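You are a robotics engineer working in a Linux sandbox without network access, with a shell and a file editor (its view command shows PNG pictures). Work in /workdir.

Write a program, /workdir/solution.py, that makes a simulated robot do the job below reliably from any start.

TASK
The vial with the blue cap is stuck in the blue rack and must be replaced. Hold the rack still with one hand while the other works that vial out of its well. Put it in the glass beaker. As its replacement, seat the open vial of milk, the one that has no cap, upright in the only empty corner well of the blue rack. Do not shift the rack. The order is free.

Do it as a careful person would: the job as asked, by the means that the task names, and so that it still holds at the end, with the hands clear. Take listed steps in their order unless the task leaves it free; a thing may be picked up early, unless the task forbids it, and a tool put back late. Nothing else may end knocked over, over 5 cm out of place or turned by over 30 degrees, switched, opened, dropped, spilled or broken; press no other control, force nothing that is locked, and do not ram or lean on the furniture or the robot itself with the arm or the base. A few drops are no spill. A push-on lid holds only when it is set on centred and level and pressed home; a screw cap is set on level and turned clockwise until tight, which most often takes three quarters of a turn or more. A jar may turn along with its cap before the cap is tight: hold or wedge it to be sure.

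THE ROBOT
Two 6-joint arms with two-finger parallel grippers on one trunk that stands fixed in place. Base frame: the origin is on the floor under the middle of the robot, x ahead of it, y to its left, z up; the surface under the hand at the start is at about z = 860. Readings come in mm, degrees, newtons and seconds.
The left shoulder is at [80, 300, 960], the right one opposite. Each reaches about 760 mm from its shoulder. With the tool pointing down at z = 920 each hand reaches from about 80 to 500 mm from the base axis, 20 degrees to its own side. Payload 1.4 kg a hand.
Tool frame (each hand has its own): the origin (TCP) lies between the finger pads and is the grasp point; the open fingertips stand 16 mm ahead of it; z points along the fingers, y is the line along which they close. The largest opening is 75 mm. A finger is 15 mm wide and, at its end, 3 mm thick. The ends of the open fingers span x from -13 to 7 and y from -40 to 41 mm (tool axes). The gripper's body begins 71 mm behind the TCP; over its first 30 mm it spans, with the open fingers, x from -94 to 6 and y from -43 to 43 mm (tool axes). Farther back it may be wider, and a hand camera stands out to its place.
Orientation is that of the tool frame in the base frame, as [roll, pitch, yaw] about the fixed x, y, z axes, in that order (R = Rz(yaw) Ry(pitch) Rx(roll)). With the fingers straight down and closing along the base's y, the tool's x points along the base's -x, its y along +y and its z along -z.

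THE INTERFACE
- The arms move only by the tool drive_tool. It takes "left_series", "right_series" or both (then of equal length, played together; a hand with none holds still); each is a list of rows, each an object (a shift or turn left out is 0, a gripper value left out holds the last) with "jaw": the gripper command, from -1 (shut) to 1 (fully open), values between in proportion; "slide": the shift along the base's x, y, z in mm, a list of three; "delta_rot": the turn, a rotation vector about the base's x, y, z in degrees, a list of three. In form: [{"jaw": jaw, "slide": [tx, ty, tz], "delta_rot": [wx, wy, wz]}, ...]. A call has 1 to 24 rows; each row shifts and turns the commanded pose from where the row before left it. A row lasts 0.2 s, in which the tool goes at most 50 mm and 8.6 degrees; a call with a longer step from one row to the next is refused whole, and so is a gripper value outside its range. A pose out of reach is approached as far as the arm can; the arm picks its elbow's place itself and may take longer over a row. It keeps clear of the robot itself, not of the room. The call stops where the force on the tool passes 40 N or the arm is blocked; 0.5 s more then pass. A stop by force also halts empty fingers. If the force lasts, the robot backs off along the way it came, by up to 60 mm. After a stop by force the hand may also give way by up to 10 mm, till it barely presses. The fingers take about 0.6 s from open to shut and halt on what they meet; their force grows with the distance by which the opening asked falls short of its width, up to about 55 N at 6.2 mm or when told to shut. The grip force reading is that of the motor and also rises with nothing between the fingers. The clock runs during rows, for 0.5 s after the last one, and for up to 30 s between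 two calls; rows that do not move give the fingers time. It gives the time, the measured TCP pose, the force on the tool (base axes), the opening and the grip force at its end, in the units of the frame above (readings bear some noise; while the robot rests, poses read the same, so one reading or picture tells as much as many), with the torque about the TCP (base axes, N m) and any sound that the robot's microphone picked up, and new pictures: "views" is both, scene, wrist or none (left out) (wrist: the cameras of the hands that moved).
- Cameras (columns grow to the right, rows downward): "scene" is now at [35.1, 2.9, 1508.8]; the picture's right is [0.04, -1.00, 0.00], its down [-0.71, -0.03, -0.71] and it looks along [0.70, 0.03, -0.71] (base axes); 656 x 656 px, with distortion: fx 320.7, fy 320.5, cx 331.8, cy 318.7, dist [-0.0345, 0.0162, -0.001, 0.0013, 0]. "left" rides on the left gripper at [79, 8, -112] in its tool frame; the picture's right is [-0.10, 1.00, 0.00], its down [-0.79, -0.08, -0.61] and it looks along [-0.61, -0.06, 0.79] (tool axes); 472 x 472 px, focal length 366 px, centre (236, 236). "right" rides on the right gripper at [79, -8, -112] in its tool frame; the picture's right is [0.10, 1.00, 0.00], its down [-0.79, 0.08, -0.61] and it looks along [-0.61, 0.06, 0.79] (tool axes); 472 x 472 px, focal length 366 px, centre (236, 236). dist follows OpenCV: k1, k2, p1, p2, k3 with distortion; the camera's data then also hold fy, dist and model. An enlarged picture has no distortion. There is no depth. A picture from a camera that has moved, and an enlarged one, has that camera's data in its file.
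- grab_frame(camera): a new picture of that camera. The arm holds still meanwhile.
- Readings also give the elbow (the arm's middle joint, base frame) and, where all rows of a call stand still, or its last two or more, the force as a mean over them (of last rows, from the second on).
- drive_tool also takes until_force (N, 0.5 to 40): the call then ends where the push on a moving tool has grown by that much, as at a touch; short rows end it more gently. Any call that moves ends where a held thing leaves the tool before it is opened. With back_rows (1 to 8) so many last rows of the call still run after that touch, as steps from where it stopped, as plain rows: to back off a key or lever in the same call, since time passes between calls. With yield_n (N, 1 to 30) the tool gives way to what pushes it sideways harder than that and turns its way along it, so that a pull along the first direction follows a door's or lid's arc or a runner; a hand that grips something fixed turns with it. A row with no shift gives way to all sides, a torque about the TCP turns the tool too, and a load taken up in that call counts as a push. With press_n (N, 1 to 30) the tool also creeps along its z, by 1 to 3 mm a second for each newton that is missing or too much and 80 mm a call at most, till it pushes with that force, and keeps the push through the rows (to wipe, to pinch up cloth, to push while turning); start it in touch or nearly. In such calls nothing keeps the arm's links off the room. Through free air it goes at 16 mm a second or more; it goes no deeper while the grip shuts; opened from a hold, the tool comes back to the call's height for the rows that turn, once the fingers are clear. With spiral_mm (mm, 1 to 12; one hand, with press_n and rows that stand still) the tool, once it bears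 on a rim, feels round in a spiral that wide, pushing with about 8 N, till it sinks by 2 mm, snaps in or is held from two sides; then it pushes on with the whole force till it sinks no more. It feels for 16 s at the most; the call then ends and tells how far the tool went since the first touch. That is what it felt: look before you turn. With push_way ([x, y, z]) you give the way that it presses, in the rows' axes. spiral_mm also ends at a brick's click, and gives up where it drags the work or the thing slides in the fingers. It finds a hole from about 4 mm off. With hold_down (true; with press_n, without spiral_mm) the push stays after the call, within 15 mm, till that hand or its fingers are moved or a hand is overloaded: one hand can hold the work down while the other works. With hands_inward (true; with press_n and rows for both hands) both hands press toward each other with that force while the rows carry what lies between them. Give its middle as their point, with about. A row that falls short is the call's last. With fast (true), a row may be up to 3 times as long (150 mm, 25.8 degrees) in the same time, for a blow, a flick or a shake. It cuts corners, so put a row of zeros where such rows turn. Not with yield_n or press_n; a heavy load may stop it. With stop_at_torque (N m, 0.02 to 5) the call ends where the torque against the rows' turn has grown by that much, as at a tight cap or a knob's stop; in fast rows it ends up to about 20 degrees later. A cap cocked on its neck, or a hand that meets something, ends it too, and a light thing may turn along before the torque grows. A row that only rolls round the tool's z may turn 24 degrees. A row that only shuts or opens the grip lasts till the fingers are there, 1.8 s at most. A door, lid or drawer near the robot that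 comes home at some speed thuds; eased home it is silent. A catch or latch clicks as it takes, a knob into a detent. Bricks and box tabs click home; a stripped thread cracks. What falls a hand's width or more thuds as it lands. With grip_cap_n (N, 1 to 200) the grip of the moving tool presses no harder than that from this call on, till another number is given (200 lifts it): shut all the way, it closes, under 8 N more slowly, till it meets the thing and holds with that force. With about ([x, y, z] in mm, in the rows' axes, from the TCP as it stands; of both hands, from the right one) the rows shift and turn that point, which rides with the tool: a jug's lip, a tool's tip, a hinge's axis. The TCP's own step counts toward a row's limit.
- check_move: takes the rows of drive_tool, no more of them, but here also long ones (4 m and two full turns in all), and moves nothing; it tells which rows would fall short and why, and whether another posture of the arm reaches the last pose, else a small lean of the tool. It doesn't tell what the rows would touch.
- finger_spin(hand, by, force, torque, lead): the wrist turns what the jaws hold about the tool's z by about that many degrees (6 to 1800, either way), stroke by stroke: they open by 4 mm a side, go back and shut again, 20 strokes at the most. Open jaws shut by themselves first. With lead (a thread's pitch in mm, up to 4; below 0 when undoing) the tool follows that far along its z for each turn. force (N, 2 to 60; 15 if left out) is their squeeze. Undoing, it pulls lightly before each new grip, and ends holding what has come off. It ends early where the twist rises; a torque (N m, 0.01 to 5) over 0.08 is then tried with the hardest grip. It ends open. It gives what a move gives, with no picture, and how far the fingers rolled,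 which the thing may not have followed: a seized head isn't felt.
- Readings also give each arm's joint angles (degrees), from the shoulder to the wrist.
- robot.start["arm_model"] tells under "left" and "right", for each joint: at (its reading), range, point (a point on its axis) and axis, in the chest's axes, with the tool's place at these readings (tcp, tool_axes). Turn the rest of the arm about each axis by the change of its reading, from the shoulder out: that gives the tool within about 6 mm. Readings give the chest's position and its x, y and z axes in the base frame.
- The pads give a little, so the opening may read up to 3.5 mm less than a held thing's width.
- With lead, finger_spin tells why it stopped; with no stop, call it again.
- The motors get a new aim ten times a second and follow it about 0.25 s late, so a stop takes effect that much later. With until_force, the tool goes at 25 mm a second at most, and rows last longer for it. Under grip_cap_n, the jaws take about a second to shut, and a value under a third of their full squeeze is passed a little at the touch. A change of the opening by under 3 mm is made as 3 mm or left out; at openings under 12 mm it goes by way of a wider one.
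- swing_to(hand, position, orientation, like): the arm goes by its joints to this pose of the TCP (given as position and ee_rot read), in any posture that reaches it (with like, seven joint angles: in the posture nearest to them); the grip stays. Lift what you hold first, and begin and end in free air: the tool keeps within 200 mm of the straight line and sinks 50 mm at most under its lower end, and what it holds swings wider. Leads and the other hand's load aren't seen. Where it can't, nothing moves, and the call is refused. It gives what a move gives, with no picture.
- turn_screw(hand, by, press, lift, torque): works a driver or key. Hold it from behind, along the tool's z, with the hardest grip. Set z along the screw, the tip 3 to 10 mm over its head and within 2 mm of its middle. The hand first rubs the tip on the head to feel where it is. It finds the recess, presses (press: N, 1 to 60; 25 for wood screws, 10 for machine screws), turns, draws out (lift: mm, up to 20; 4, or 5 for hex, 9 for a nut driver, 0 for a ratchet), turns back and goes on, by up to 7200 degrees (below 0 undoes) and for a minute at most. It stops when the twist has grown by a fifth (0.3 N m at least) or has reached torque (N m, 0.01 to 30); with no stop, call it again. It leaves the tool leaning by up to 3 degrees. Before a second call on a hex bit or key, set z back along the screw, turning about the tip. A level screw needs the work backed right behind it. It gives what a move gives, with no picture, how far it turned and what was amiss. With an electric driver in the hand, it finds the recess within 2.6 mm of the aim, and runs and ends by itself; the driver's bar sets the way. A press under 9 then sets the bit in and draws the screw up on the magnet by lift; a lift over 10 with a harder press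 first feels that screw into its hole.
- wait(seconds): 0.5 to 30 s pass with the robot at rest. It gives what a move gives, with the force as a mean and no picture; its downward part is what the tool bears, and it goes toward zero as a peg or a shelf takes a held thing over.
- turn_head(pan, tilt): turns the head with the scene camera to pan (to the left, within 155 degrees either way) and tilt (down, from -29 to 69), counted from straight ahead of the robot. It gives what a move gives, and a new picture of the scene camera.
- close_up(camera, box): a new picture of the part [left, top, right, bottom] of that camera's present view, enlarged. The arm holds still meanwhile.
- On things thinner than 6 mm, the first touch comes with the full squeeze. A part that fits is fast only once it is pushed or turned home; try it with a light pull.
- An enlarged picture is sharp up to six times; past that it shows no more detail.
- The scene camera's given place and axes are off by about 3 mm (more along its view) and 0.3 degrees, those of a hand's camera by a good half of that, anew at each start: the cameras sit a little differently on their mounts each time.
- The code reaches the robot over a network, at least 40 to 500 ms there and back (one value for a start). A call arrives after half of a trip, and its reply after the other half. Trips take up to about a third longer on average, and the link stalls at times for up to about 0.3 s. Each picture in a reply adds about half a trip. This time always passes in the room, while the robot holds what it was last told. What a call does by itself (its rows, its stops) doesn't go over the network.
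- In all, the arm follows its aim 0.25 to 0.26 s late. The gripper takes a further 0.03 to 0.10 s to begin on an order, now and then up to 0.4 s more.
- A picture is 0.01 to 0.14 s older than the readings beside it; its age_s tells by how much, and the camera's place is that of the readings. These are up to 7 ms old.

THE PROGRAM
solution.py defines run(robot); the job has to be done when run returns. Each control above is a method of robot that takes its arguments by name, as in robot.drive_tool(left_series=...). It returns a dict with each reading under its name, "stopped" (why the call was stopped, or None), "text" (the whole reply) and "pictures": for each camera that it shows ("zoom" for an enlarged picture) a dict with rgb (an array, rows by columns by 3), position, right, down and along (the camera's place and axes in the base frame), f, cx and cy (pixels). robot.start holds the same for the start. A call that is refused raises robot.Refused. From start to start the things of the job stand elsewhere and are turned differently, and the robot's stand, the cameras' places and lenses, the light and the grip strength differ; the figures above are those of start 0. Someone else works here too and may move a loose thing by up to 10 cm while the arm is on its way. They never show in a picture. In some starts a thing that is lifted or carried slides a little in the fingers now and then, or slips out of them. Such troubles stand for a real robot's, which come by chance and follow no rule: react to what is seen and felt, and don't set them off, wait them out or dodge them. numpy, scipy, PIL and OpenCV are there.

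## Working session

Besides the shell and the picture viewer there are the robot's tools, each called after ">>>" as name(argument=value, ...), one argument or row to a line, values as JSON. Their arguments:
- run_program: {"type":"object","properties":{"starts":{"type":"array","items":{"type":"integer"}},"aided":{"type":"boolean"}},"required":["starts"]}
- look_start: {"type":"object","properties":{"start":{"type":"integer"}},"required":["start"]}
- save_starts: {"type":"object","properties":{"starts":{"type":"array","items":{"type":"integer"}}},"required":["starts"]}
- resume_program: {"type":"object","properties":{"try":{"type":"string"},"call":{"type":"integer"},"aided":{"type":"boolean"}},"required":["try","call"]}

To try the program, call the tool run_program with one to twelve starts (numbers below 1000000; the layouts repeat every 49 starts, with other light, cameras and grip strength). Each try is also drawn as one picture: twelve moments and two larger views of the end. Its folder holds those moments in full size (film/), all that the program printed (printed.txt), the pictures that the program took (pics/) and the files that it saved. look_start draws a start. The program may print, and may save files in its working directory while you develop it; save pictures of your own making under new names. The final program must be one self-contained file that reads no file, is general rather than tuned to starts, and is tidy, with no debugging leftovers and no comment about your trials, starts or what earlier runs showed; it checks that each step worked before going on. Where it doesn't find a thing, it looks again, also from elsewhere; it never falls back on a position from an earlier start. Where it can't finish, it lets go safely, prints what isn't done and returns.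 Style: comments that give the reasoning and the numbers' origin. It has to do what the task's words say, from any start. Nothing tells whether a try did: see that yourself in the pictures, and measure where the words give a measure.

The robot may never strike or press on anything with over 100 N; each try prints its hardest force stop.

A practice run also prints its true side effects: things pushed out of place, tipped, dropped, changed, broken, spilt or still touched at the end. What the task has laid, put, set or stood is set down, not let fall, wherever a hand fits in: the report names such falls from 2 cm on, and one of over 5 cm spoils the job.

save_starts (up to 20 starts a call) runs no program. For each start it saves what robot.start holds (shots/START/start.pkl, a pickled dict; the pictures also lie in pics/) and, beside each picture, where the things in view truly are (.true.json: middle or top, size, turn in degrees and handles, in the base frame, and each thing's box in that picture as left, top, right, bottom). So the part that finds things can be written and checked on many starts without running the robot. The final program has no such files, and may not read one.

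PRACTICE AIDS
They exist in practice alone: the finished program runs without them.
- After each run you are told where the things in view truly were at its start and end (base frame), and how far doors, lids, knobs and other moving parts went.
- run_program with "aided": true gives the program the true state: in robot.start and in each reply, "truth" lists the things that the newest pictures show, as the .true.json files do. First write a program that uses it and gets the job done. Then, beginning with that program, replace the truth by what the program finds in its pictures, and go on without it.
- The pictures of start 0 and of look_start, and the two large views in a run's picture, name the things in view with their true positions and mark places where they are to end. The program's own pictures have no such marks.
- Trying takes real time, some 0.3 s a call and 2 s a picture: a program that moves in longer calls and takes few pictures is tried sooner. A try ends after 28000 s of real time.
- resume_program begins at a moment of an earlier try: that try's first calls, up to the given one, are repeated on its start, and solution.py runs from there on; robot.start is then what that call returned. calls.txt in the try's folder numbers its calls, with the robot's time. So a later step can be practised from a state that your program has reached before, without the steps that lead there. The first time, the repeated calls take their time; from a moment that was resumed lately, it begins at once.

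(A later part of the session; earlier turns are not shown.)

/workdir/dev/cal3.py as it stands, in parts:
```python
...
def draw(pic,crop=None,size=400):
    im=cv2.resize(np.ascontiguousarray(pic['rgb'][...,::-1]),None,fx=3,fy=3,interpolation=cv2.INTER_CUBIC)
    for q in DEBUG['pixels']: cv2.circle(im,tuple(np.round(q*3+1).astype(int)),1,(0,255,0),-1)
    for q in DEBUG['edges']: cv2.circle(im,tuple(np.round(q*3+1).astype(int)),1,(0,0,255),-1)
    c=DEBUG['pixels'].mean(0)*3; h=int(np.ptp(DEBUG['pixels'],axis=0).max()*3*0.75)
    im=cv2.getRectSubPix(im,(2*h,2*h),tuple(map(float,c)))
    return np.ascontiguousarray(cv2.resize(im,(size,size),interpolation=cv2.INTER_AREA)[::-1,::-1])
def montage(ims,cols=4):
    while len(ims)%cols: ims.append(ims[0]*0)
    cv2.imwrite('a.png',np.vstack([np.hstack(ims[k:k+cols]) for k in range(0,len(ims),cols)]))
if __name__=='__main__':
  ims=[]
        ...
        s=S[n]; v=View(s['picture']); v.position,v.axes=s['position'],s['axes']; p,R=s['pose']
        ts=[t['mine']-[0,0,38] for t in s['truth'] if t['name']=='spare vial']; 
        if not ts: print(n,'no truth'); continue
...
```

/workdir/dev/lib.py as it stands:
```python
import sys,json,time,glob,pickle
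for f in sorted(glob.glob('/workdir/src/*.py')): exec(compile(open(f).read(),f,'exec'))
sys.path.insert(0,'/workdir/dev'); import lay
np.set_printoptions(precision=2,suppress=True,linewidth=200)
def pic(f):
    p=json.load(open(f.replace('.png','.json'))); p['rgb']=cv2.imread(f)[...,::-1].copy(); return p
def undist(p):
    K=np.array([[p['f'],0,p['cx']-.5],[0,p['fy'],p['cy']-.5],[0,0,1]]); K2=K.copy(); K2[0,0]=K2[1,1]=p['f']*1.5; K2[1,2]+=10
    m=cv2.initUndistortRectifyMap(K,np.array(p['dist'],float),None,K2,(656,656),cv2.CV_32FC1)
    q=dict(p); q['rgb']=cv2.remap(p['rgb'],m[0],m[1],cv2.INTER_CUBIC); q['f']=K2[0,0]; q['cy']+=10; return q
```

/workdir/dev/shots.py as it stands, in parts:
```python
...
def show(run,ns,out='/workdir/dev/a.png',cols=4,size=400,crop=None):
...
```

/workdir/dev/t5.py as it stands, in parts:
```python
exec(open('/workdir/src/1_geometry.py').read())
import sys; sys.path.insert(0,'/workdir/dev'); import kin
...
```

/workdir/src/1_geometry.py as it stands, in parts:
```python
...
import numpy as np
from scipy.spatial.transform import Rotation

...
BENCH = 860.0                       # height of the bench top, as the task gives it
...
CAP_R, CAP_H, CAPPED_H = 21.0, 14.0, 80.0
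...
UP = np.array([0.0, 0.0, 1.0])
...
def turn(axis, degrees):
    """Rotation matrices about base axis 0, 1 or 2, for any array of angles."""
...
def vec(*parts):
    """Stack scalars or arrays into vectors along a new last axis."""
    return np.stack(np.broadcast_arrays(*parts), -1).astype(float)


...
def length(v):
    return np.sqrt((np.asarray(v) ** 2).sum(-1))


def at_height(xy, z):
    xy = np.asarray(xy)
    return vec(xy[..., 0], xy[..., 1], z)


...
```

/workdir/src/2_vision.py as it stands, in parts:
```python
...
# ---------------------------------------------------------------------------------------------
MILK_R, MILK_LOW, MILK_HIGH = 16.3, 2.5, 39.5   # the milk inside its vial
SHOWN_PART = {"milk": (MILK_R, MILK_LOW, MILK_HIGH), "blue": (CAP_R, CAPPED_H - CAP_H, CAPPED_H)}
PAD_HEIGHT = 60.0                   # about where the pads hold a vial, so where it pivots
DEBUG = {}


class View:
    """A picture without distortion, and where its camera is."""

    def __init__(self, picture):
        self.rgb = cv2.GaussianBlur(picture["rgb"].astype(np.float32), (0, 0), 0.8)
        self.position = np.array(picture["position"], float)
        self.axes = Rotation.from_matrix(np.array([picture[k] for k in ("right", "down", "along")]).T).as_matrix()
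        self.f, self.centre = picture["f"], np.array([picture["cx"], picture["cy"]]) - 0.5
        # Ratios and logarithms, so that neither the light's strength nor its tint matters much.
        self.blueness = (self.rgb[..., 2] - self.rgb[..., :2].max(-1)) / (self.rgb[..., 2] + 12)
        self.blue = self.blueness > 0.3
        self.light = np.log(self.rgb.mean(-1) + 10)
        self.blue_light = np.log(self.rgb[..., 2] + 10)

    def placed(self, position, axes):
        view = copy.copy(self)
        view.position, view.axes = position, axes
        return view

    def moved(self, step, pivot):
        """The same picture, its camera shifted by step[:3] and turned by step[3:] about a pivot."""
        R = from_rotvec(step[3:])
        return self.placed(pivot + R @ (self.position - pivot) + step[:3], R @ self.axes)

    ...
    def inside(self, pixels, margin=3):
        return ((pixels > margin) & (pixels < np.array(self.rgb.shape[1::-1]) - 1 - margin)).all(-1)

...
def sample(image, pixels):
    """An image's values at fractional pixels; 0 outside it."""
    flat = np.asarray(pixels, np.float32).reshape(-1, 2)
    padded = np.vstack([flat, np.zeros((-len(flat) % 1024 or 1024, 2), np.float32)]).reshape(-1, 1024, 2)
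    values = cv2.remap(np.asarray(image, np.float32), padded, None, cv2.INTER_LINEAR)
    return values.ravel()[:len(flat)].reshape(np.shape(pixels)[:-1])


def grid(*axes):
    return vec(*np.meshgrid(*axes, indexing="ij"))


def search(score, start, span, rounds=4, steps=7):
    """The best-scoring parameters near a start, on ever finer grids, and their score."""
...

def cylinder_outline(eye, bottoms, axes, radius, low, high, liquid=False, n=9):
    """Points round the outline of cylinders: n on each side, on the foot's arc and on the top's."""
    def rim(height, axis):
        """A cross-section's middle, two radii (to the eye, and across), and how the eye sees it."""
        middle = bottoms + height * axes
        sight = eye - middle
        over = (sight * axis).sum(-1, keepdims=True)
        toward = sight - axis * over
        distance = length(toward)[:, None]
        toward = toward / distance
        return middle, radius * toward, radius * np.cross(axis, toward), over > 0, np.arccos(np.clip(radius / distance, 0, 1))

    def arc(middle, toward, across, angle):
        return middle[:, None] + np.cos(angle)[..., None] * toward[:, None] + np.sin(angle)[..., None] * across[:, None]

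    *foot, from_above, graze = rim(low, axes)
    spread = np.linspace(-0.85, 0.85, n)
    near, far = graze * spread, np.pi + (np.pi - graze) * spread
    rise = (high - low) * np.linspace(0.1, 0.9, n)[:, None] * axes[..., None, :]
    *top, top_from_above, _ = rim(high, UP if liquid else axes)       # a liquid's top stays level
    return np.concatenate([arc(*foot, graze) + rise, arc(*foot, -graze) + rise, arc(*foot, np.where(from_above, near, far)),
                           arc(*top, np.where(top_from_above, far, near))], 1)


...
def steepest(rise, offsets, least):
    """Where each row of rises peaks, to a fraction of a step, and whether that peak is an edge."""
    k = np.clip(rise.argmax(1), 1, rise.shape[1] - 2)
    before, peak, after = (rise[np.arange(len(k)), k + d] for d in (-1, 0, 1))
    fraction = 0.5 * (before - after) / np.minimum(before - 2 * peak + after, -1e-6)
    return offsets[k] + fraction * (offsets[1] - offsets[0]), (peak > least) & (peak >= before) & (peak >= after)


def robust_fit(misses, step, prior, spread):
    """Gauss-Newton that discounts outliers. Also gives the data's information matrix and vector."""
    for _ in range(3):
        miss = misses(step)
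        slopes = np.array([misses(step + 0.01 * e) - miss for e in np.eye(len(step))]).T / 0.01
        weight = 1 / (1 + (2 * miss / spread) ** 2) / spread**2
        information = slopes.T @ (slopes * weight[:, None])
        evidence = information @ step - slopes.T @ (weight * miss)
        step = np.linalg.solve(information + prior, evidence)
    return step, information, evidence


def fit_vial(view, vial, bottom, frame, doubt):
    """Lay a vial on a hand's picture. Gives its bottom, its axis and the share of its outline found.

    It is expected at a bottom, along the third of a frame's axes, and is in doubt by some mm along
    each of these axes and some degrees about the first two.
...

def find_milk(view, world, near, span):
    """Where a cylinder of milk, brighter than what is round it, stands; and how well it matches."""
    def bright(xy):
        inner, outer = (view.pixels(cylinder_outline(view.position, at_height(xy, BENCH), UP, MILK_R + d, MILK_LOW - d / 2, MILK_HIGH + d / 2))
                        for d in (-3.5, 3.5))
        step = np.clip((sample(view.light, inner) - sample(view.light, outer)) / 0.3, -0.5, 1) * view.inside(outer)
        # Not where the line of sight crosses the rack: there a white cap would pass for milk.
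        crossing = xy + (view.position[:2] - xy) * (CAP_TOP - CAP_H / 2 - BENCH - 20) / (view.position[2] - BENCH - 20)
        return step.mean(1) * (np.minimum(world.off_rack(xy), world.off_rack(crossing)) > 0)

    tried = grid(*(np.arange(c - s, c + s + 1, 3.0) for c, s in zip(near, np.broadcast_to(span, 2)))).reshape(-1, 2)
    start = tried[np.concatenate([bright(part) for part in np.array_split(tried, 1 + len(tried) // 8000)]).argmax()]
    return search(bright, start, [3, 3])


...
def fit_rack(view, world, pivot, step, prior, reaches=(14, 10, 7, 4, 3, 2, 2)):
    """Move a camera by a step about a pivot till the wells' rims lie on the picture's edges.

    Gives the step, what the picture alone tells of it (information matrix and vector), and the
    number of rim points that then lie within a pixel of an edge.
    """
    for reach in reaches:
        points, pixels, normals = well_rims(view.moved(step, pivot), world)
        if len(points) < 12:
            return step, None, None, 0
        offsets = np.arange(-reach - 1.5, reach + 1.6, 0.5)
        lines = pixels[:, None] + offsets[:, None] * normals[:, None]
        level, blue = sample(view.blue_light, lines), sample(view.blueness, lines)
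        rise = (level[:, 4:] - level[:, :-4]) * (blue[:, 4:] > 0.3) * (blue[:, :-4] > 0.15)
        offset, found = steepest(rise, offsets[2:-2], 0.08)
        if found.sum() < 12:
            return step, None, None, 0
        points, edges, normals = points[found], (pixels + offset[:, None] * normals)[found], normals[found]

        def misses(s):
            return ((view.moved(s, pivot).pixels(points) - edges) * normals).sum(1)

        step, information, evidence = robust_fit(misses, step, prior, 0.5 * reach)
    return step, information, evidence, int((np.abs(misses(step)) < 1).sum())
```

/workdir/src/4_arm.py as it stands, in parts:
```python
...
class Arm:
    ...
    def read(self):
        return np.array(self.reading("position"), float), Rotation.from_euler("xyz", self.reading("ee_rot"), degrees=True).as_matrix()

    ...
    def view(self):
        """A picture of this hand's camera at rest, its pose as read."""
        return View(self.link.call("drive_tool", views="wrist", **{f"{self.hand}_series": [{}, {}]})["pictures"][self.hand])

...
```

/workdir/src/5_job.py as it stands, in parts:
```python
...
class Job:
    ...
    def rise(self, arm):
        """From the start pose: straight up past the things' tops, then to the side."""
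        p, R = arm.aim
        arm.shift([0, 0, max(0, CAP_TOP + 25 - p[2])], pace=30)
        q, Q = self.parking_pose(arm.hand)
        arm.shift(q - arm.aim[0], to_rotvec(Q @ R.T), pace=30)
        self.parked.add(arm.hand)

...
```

View /workdir/dev/a.png

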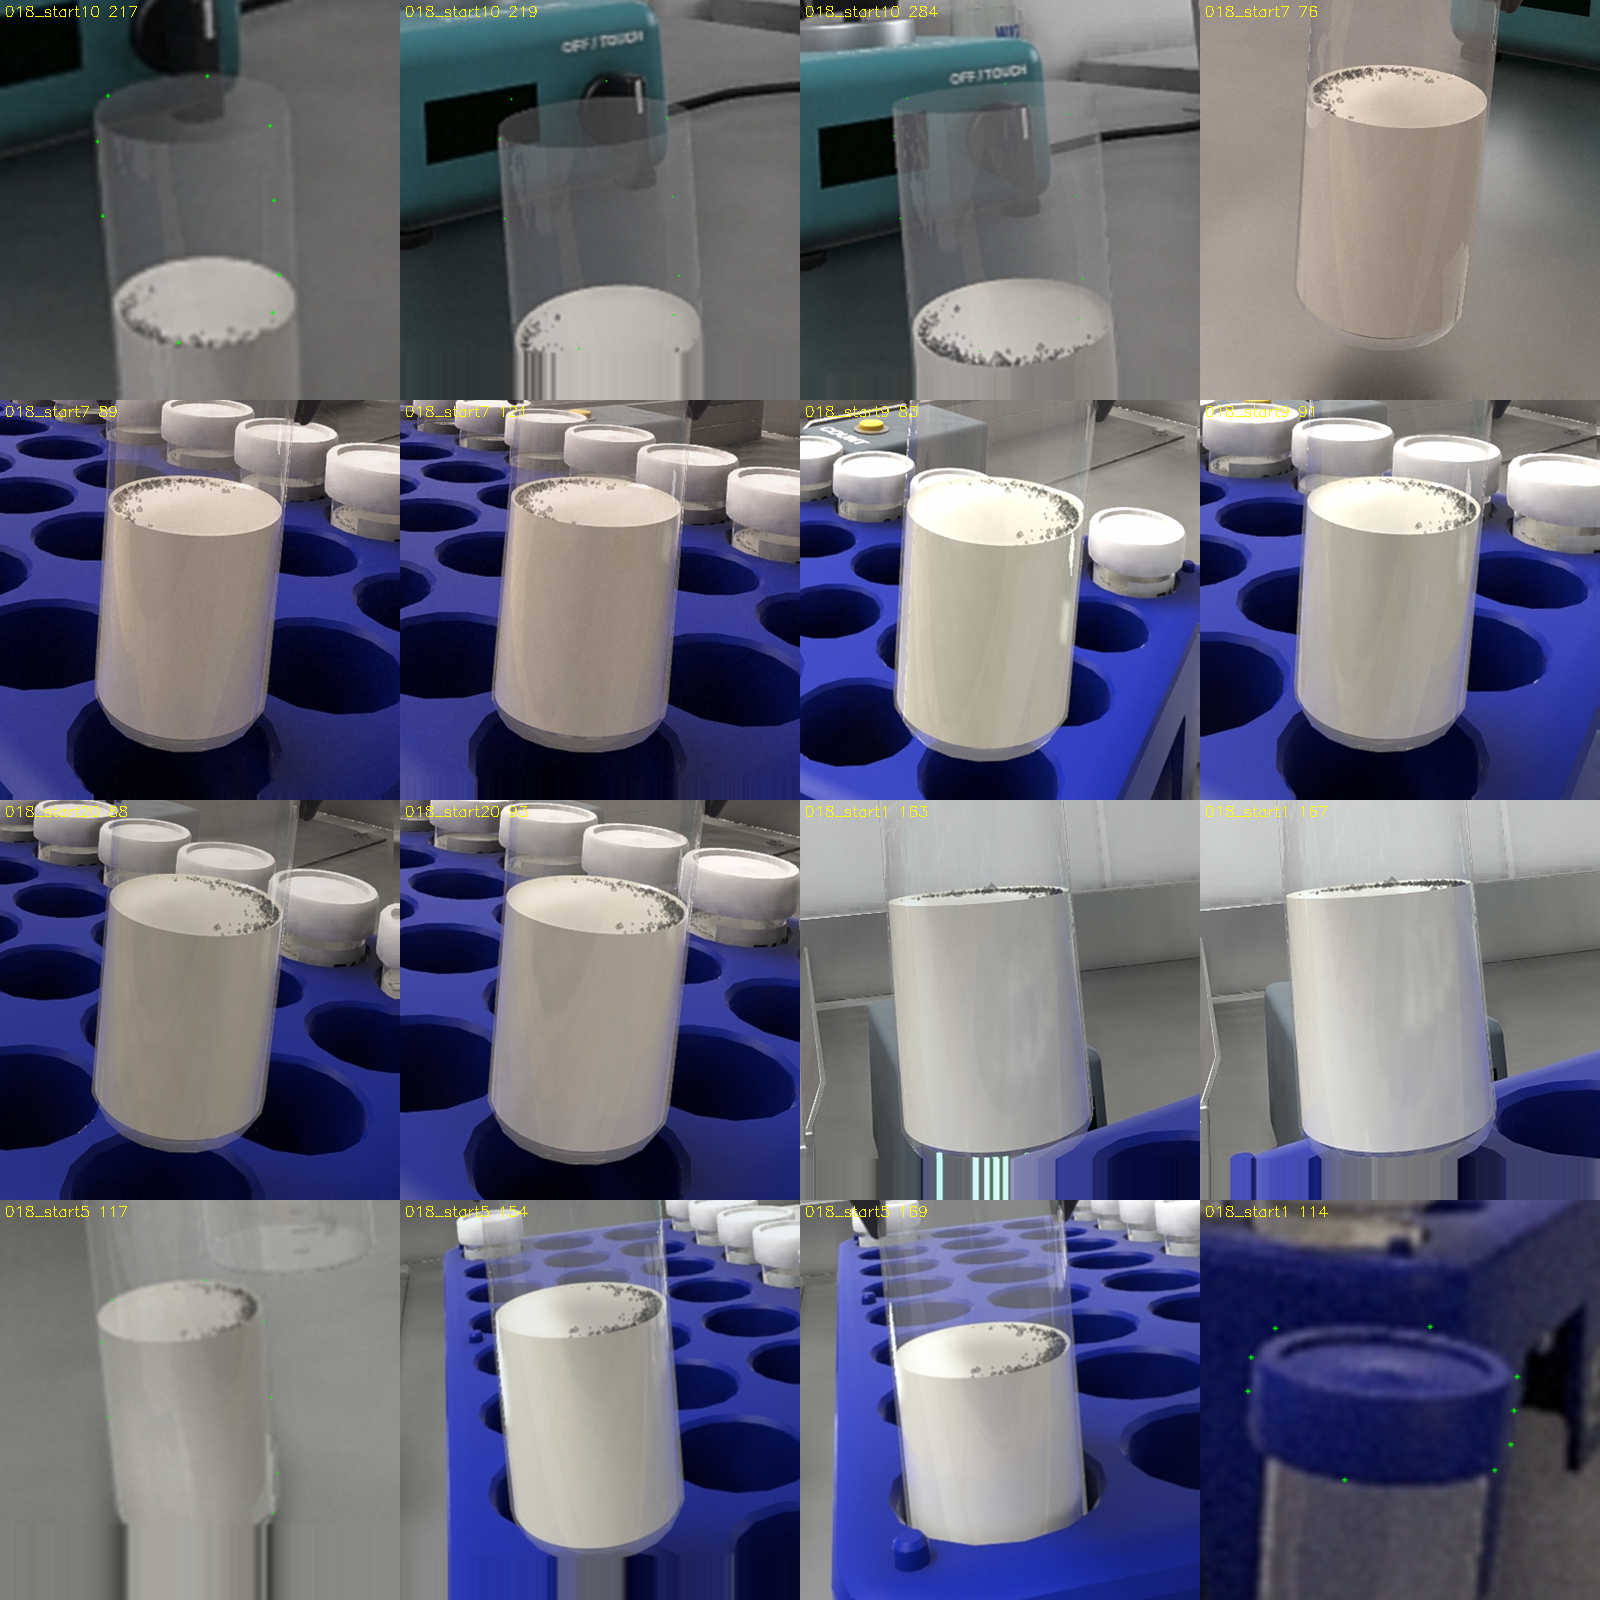

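```bash
cd /workdir; python - <<'E'
s=open('src/2_vision.py').read()
a=s.index('def cylinder_outline'); b=s.index('def find_milk')
new='''def on_vial(eye, bottoms, axes, radius, height, angle, level=0):
    """Points on vials: so far from the axis, so high along it, and so far round it from the eye's side."""
    axes = np.broadcast_to(axes, bottoms.shape)
    across = np.cross(axes, eye - bottoms)
    across /= length(across)[:, None]
    out = vec(radius * np.cos(np.radians(angle)), radius * np.sin(np.radians(angle))) @ np.stack([np.cross(across, axes), across], 1)
    height = height - level * out[..., 2] / np.maximum(axes[:, 2:], 0.5)      # a liquid's top stays level
    return bottoms[:, None] + height[..., None] * axes[:, None] + out


def silhouette(view, vial, bottoms, axes, grown):
    """Pixels round what shows best of vials, the milk or the blue cap, grown by some mm."""
    radius, low, high = SHOWN_PART[vial]
    eye_height = np.mean(((view.position - bottoms) * axes).sum(-1))
    side, arc = np.linspace(low + 2, high - 2, 8), np.linspace(-75, 75, 9)
    height = np.r_[side, side, low - grown + 0 * arc, high + grown + 0 * arc]
    angle = np.r_[GRAZE + 0 * side, -GRAZE + 0 * side, arc + 180 * (eye_height < low), arc + 180 * (eye_height > high)]
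    return view.pixels(on_vial(view.position, bottoms, axes, radius + grown, height, angle, (vial == "milk") * (height > high - 2)))


def vial_match(view, vial, bottoms, axes, width):
    """How well vials at these poses stand out from what is round them in a picture (1: fully)."""
    inner, outer = (silhouette(view, vial, bottoms, axes, grown) for grown in (-width, width))
    blue = sample(view.blue, inner)
    step = sample(view.light, inner) - sample(view.light, outer)
    if vial == "milk":      # glare on the steel can be brighter than milk, but that is the exception
        match = np.tanh(np.maximum(step, -0.5 * step) / 0.3) * (1 - blue)
    else:
        match = np.tanh((np.abs(step) + blue - sample(view.blue, outer)) / 0.6) * blue
    return (match * view.inside(outer)).mean(1)


def fit_vial(view, vial, bottom, axis, doubt, lean_doubt):
    """Lay a vial on a hand's picture. Gives its bottom, its axis and how clearly its edges show.

    Before the picture, its place is in doubt by some mm and its lean by some degrees.
    """
    # Steps go sideways, up and away in the picture, and lean sideways and away: each shows on its own.
    middle_height = np.mean(SHOWN_PART[vial][1:])
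    middle = bottom + middle_height * axis
    away = (middle - view.position) / length(middle - view.position)
    sideways = np.cross(away, axis) / length(np.cross(away, axis))
    shifts, leans = np.array([sideways, np.cross(sideways, away), away]), np.array([sideways, np.cross(axis, sideways)])
    scale = view.f / length(middle - view.position)             # pixels to the mm

    def pose(steps):
        axes = axis + np.tan(np.radians(steps[:, 3:])) @ leans
        axes /= length(axes)[:, None]
        return middle + steps[:, :3] @ shifts - middle_height * axes, axes

    def unlikely(steps):
        return 0.004 * length(steps / [doubt, doubt, doubt, lean_doubt / 2, lean_doubt]) ** 2

    def rough(steps, width):
        return vial_match(view, vial, *pose(steps), width) - unlikely(steps)

    def edge_pixels(steps):
        return view.pixels(on_vial(view.position, *pose(steps), *curves))

    spans, strides = 2.5 * np.array([doubt, doubt, min(doubt, 6), 0, lean_doubt]), [2.5, 2.5, 6, 1, 6]
    tried = grid(*(np.arange(-(s // d), s // d + 1) * d for s, d in zip(spans, strides))).reshape(-1, 5)
    step = search(lambda steps: rough(steps, 1.5), tried[rough(tried, 2.5).argmax()], [2, 2, 4, min(lean_doubt, 3), 0], 2, 5)[0]
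    match = vial_match(view, vial, *pose(step[None]), 1.5)[0]
    curves = np.concatenate([np.linspace(first, last, 20) for first, last in EDGES[vial]]).T
    for span in ([1.2, 2.4, 10, 2.5, 8], [0.6, 1.2, 5, 1.2, 4], [0.3, 0.4, 2, 0.6, 2], [0.1, 0.15, 0.7, 0.25, 0.7]):
        pixels = edge_pixels(step[None])[0]
        along = np.gradient(pixels.reshape(-1, 20, 2), axis=1).reshape(-1, 2)
        normals = vec(along[:, 1], -along[:, 0]) / length(along)[:, None]
        # How much of an edge lies at each offset from each point; along the curve, bubbles average out.
        pitch = 0.1 * scale
        lines = pixels[:, None] + (np.arange(-60, 61) * pitch)[:, None] * normals[:, None]
        half = max(1.0, 0.25 * scale, 0.25 * span[1] * scale) * normals[:, None]
        jump = np.stack([sample(plane, lines + half) - sample(plane, lines - half) for plane in view.log_planes], -1)
        jump = length(uniform_filter1d((jump * view.inside(lines)[..., None]).reshape(len(EDGES[vial]), 20, -1, 3), 5, 1)).reshape(len(pixels), -1)
        table = jump / (jump + 0.2)
        slopes = ((edge_pixels(step + 0.1 * np.eye(5)) - pixels) * normals).sum(-1) / 0.1 / pitch
        tried = grid(*(np.linspace(-s, s, n) for s, n in zip(span, (5, 13, 11, 5, 7)))).reshape(-1, 5)
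        scores = table[np.arange(len(pixels)), np.clip(np.rint(tried @ slopes).astype(int) + 60, 0, 120)].mean(1)
        step = step + tried[(scores - unlikely(step + tried)).argmax()]
    bottoms, axes = pose(step[None])
    seen = view.inside(pixels)
    clarity = (table[seen, 60] - np.median(table[seen], 1)).sum() / max(seen.sum(), 60)
    DEBUG.update(edges=pixels[:0], pixels=edge_pixels(step[None])[0], table=table, match=match)
    return bottoms[0], axes[0], clarity


'''
s=s[:a]+new+s[b:]
a=s.index('MILK_R, MILK_LOW'); b=s.index('class View')
s=s[:a]+'''MILK_R, MILK_LOW, MILK_HIGH = 16.3, 2.5, 39.5   # the milk inside its vial
SHOWN_PART = {"milk": (MILK_R, MILK_LOW, MILK_HIGH), "blue": (CAP_R, CAPPED_H - CAP_H, CAPPED_H)}
GRAZE = 84.0            # how far round a vial a hand's camera sees, from the side that faces it


def near_arc(radius, height, level=0):
    return (radius, height, -65, level), (radius, height, 65, level)


def far_arc(radius, height, level=0):
    return (radius, height, 110, level), (radius, height, 250, level)


def sides(radius, low, high):
    return [((radius, low, angle, 0), (radius, high, angle, 0)) for angle in (GRAZE, -GRAZE)]


# The curves along which a vial shows edges, each from a first to a last point as on_vial takes them.
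EDGES = {"milk": [near_arc(15.5, 0.0), near_arc(MILK_R, MILK_LOW), near_arc(MILK_R, MILK_HIGH, 1), far_arc(MILK_R, MILK_HIGH, 1),
                  *sides(MILK_R, 6, 37), *sides(17.35, 6, 62)],
         "blue": [near_arc(15.5, 0.0), near_arc(20.7, 66.0), near_arc(20.3, 80.0), far_arc(20.3, 80.0),
                  *sides(20.8, 67, 78), *sides(17.35, 6, 62)]}
DEBUG = {}


'''+s[b:]
s=s.replace('''        self.blue_light = np.log(self.rgb[..., 2] + 10)
''','''        self.log_planes = np.log(np.moveaxis(self.rgb, -1, 0) + 10).copy()
        self.blue_light = self.log_planes[2]
''')
s=s.replace('''        inner, outer = (view.pixels(cylinder_outline(view.position, at_height(xy, BENCH), UP, MILK_R + d, MILK_LOW - d / 2, MILK_HIGH + d / 2))
                        for d in (-3.5, 3.5))
''','''        inner, outer = (silhouette(view, "milk", at_height(xy, BENCH), UP, grown) for grown in (-2.5, 2.5))
''')
a=s.index('        offset, found = steepest(rise')
s=s[:a]+'''        k = np.clip(rise.argmax(1), 1, rise.shape[1] - 2)
        before, peak, after = (rise[np.arange(len(k)), k + d] for d in (-1, 0, 1))
        found = (peak > 0.08) & (peak >= before) & (peak >= after)
        if found.sum() < 12:
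            return step, None, None, 0
        offset = offsets[k + 2] + 0.25 * (before - after) / np.minimum(before - 2 * peak + after, -1e-6)
        points, edges, normals = points[found], (pixels + offset[:, None] * normals)[found], normals[found]

        def misses(s):
            return ((view.moved(s, pivot).pixels(points) - edges) * normals).sum(1)

        for _ in range(3):
            miss = misses(step)
            slopes = np.array([misses(step + 0.01 * e) - miss for e in np.eye(6)]).T / 0.01
            weight = 1 / (1 + (miss / (0.25 * reach)) ** 2) / (0.5 * reach) ** 2
            information = slopes.T @ (slopes * weight[:, None])
            evidence = information @ step - slopes.T @ (weight * miss)
            step = np.linalg.solve(information + prior, evidence)
    return step, information, evidence, int((np.abs(misses(step)) < 1).sum())


'''
open('src/2_vision.py','w').write(s)
s=open('src/1_geometry.py').read()
s=s.replace('from scipy.spatial','from scipy.ndimage import uniform_filter1d\nfrom scipy.spatial')
open('src/1_geometry.py','w').write(s)
E
cd dev; cat > fits.py <<'E'
from lib import *
from cal3 import montage
import cal3; cal3.DEBUG=DEBUG
def load(run):
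    return [s for s in pickle.load(open(f'/workdir/runs/{run}/shots.pkl','rb')) if 'fit' in s]
def mkview(s):
    v=View(s['picture']); v.position,v.axes=s['position'],s['axes']; return v
def args(s):
    if len(s['fit'])==5: return s['fit']
    vial,b,fr,d=s['fit']
    return (vial,b,fr[:,2],5,6) if s['load'] else (vial,b,UP,16 if d[0]>5 else 4,1)
def err(s,r):
    R=s['pose'][1]; H=turn(2,np.degrees(np.arctan2(R[1,2],R[0,2])))
    ts=[x for x in s['truth'] if x['name']=='spare vial']
    if not ts: return np.full(3,np.nan),-1,np.degrees(r[1]@H)[:2]
    t=min(ts,key=lambda x:length(x['mine']-r[0]-38*r[1])); return (r[0]+38*r[1]-t['mine'])@H,t['tilt'],np.degrees(r[1]@H)[:2]
if __name__=='__main__':
    ims=[];raw='raw' in sys.argv
    for a in sys.argv[1:]:
        if a=='raw': continue
        if '_' in a: S={s['n']:s for s in load(a)}; run=a; continue
        s=S[int(a)]; t=time.time(); r=fit_vial(mkview(s),*args(s)); e=err(s,r); print(run,a,*e,'%.2f %.2f %.1fs'%(r[2],DEBUG['match'],time.time()-t))
        if raw: DEBUG['pixels']=DEBUG['pixels'][::12]
        im=cal3.draw(s['picture']); cv2.putText(im,f'{run} {a}',(4,16),0,0.5,(0,255,255),1); ims.append(im)
    montage(ims)
E
sed -i 's/,1,(0,255,0),-1)/,max(1,int(np.ptp(DEBUG["pixels"],axis=0).max()\/120)),(0,255,0),-1)/; s/\*3\*0.75/*3*0.56/' cal3.py
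python fits.py 018_start10 217 018_start7 76 89 121 018_start9 83 91 018_start20 88 018_start1 163 018_start5 117 018_start1 114 88 018_start7 46
```

```text
018_start10 217 [-11.24 -18.16 -30.72] 0 [-0.23  0.01] 0.41 0.84 0.5s
018_start7 76 [0.94 3.51 0.01] 2 [ 0.1  -0.27] 0.35 0.51 0.4s
018_start7 89 [-0.14  1.03 -0.54] 1 [ 0.16 -0.83] 0.52 0.97 0.4s
018_start7 121 [-0.75  0.54 -1.31] 7 [ 6.19 -0.08] 0.48 0.96 0.4s
018_start9 83 [ 0.74 -0.8  -1.66] 4 [ 2.31 -0.36] 0.49 0.93 0.5s
018_start9 91 [ 0.18 -1.2  -1.42] 1 [-0.62 -0.75] 0.54 0.95 0.7s
018_start20 88 [-0.44 -0.31 -0.74] 1 [0.3  0.25] 0.49 0.92 0.4s
018_start1 163 [1.   0.67 0.25] 1 [1.08 0.36] 0.47 0.83 0.5s
018_start5 117 [-0.6  -2.13  1.44] 0 [0.02 0.37] 0.27 0.43 0.4s
018_start1 114 [-1.54 -4.1  -1.3 ] 0 [-0.    0.12] 0.34 0.82 0.4s
018_start1 88 [ 3.14 -3.71  0.52] 1 [-0.17 -1.01] 0.52 0.98 0.4s
018_start7 46 [ 7.26  5.63 -1.82] 1 [-2.83 -0.3 ] 0.52 0.99 0.4s
```

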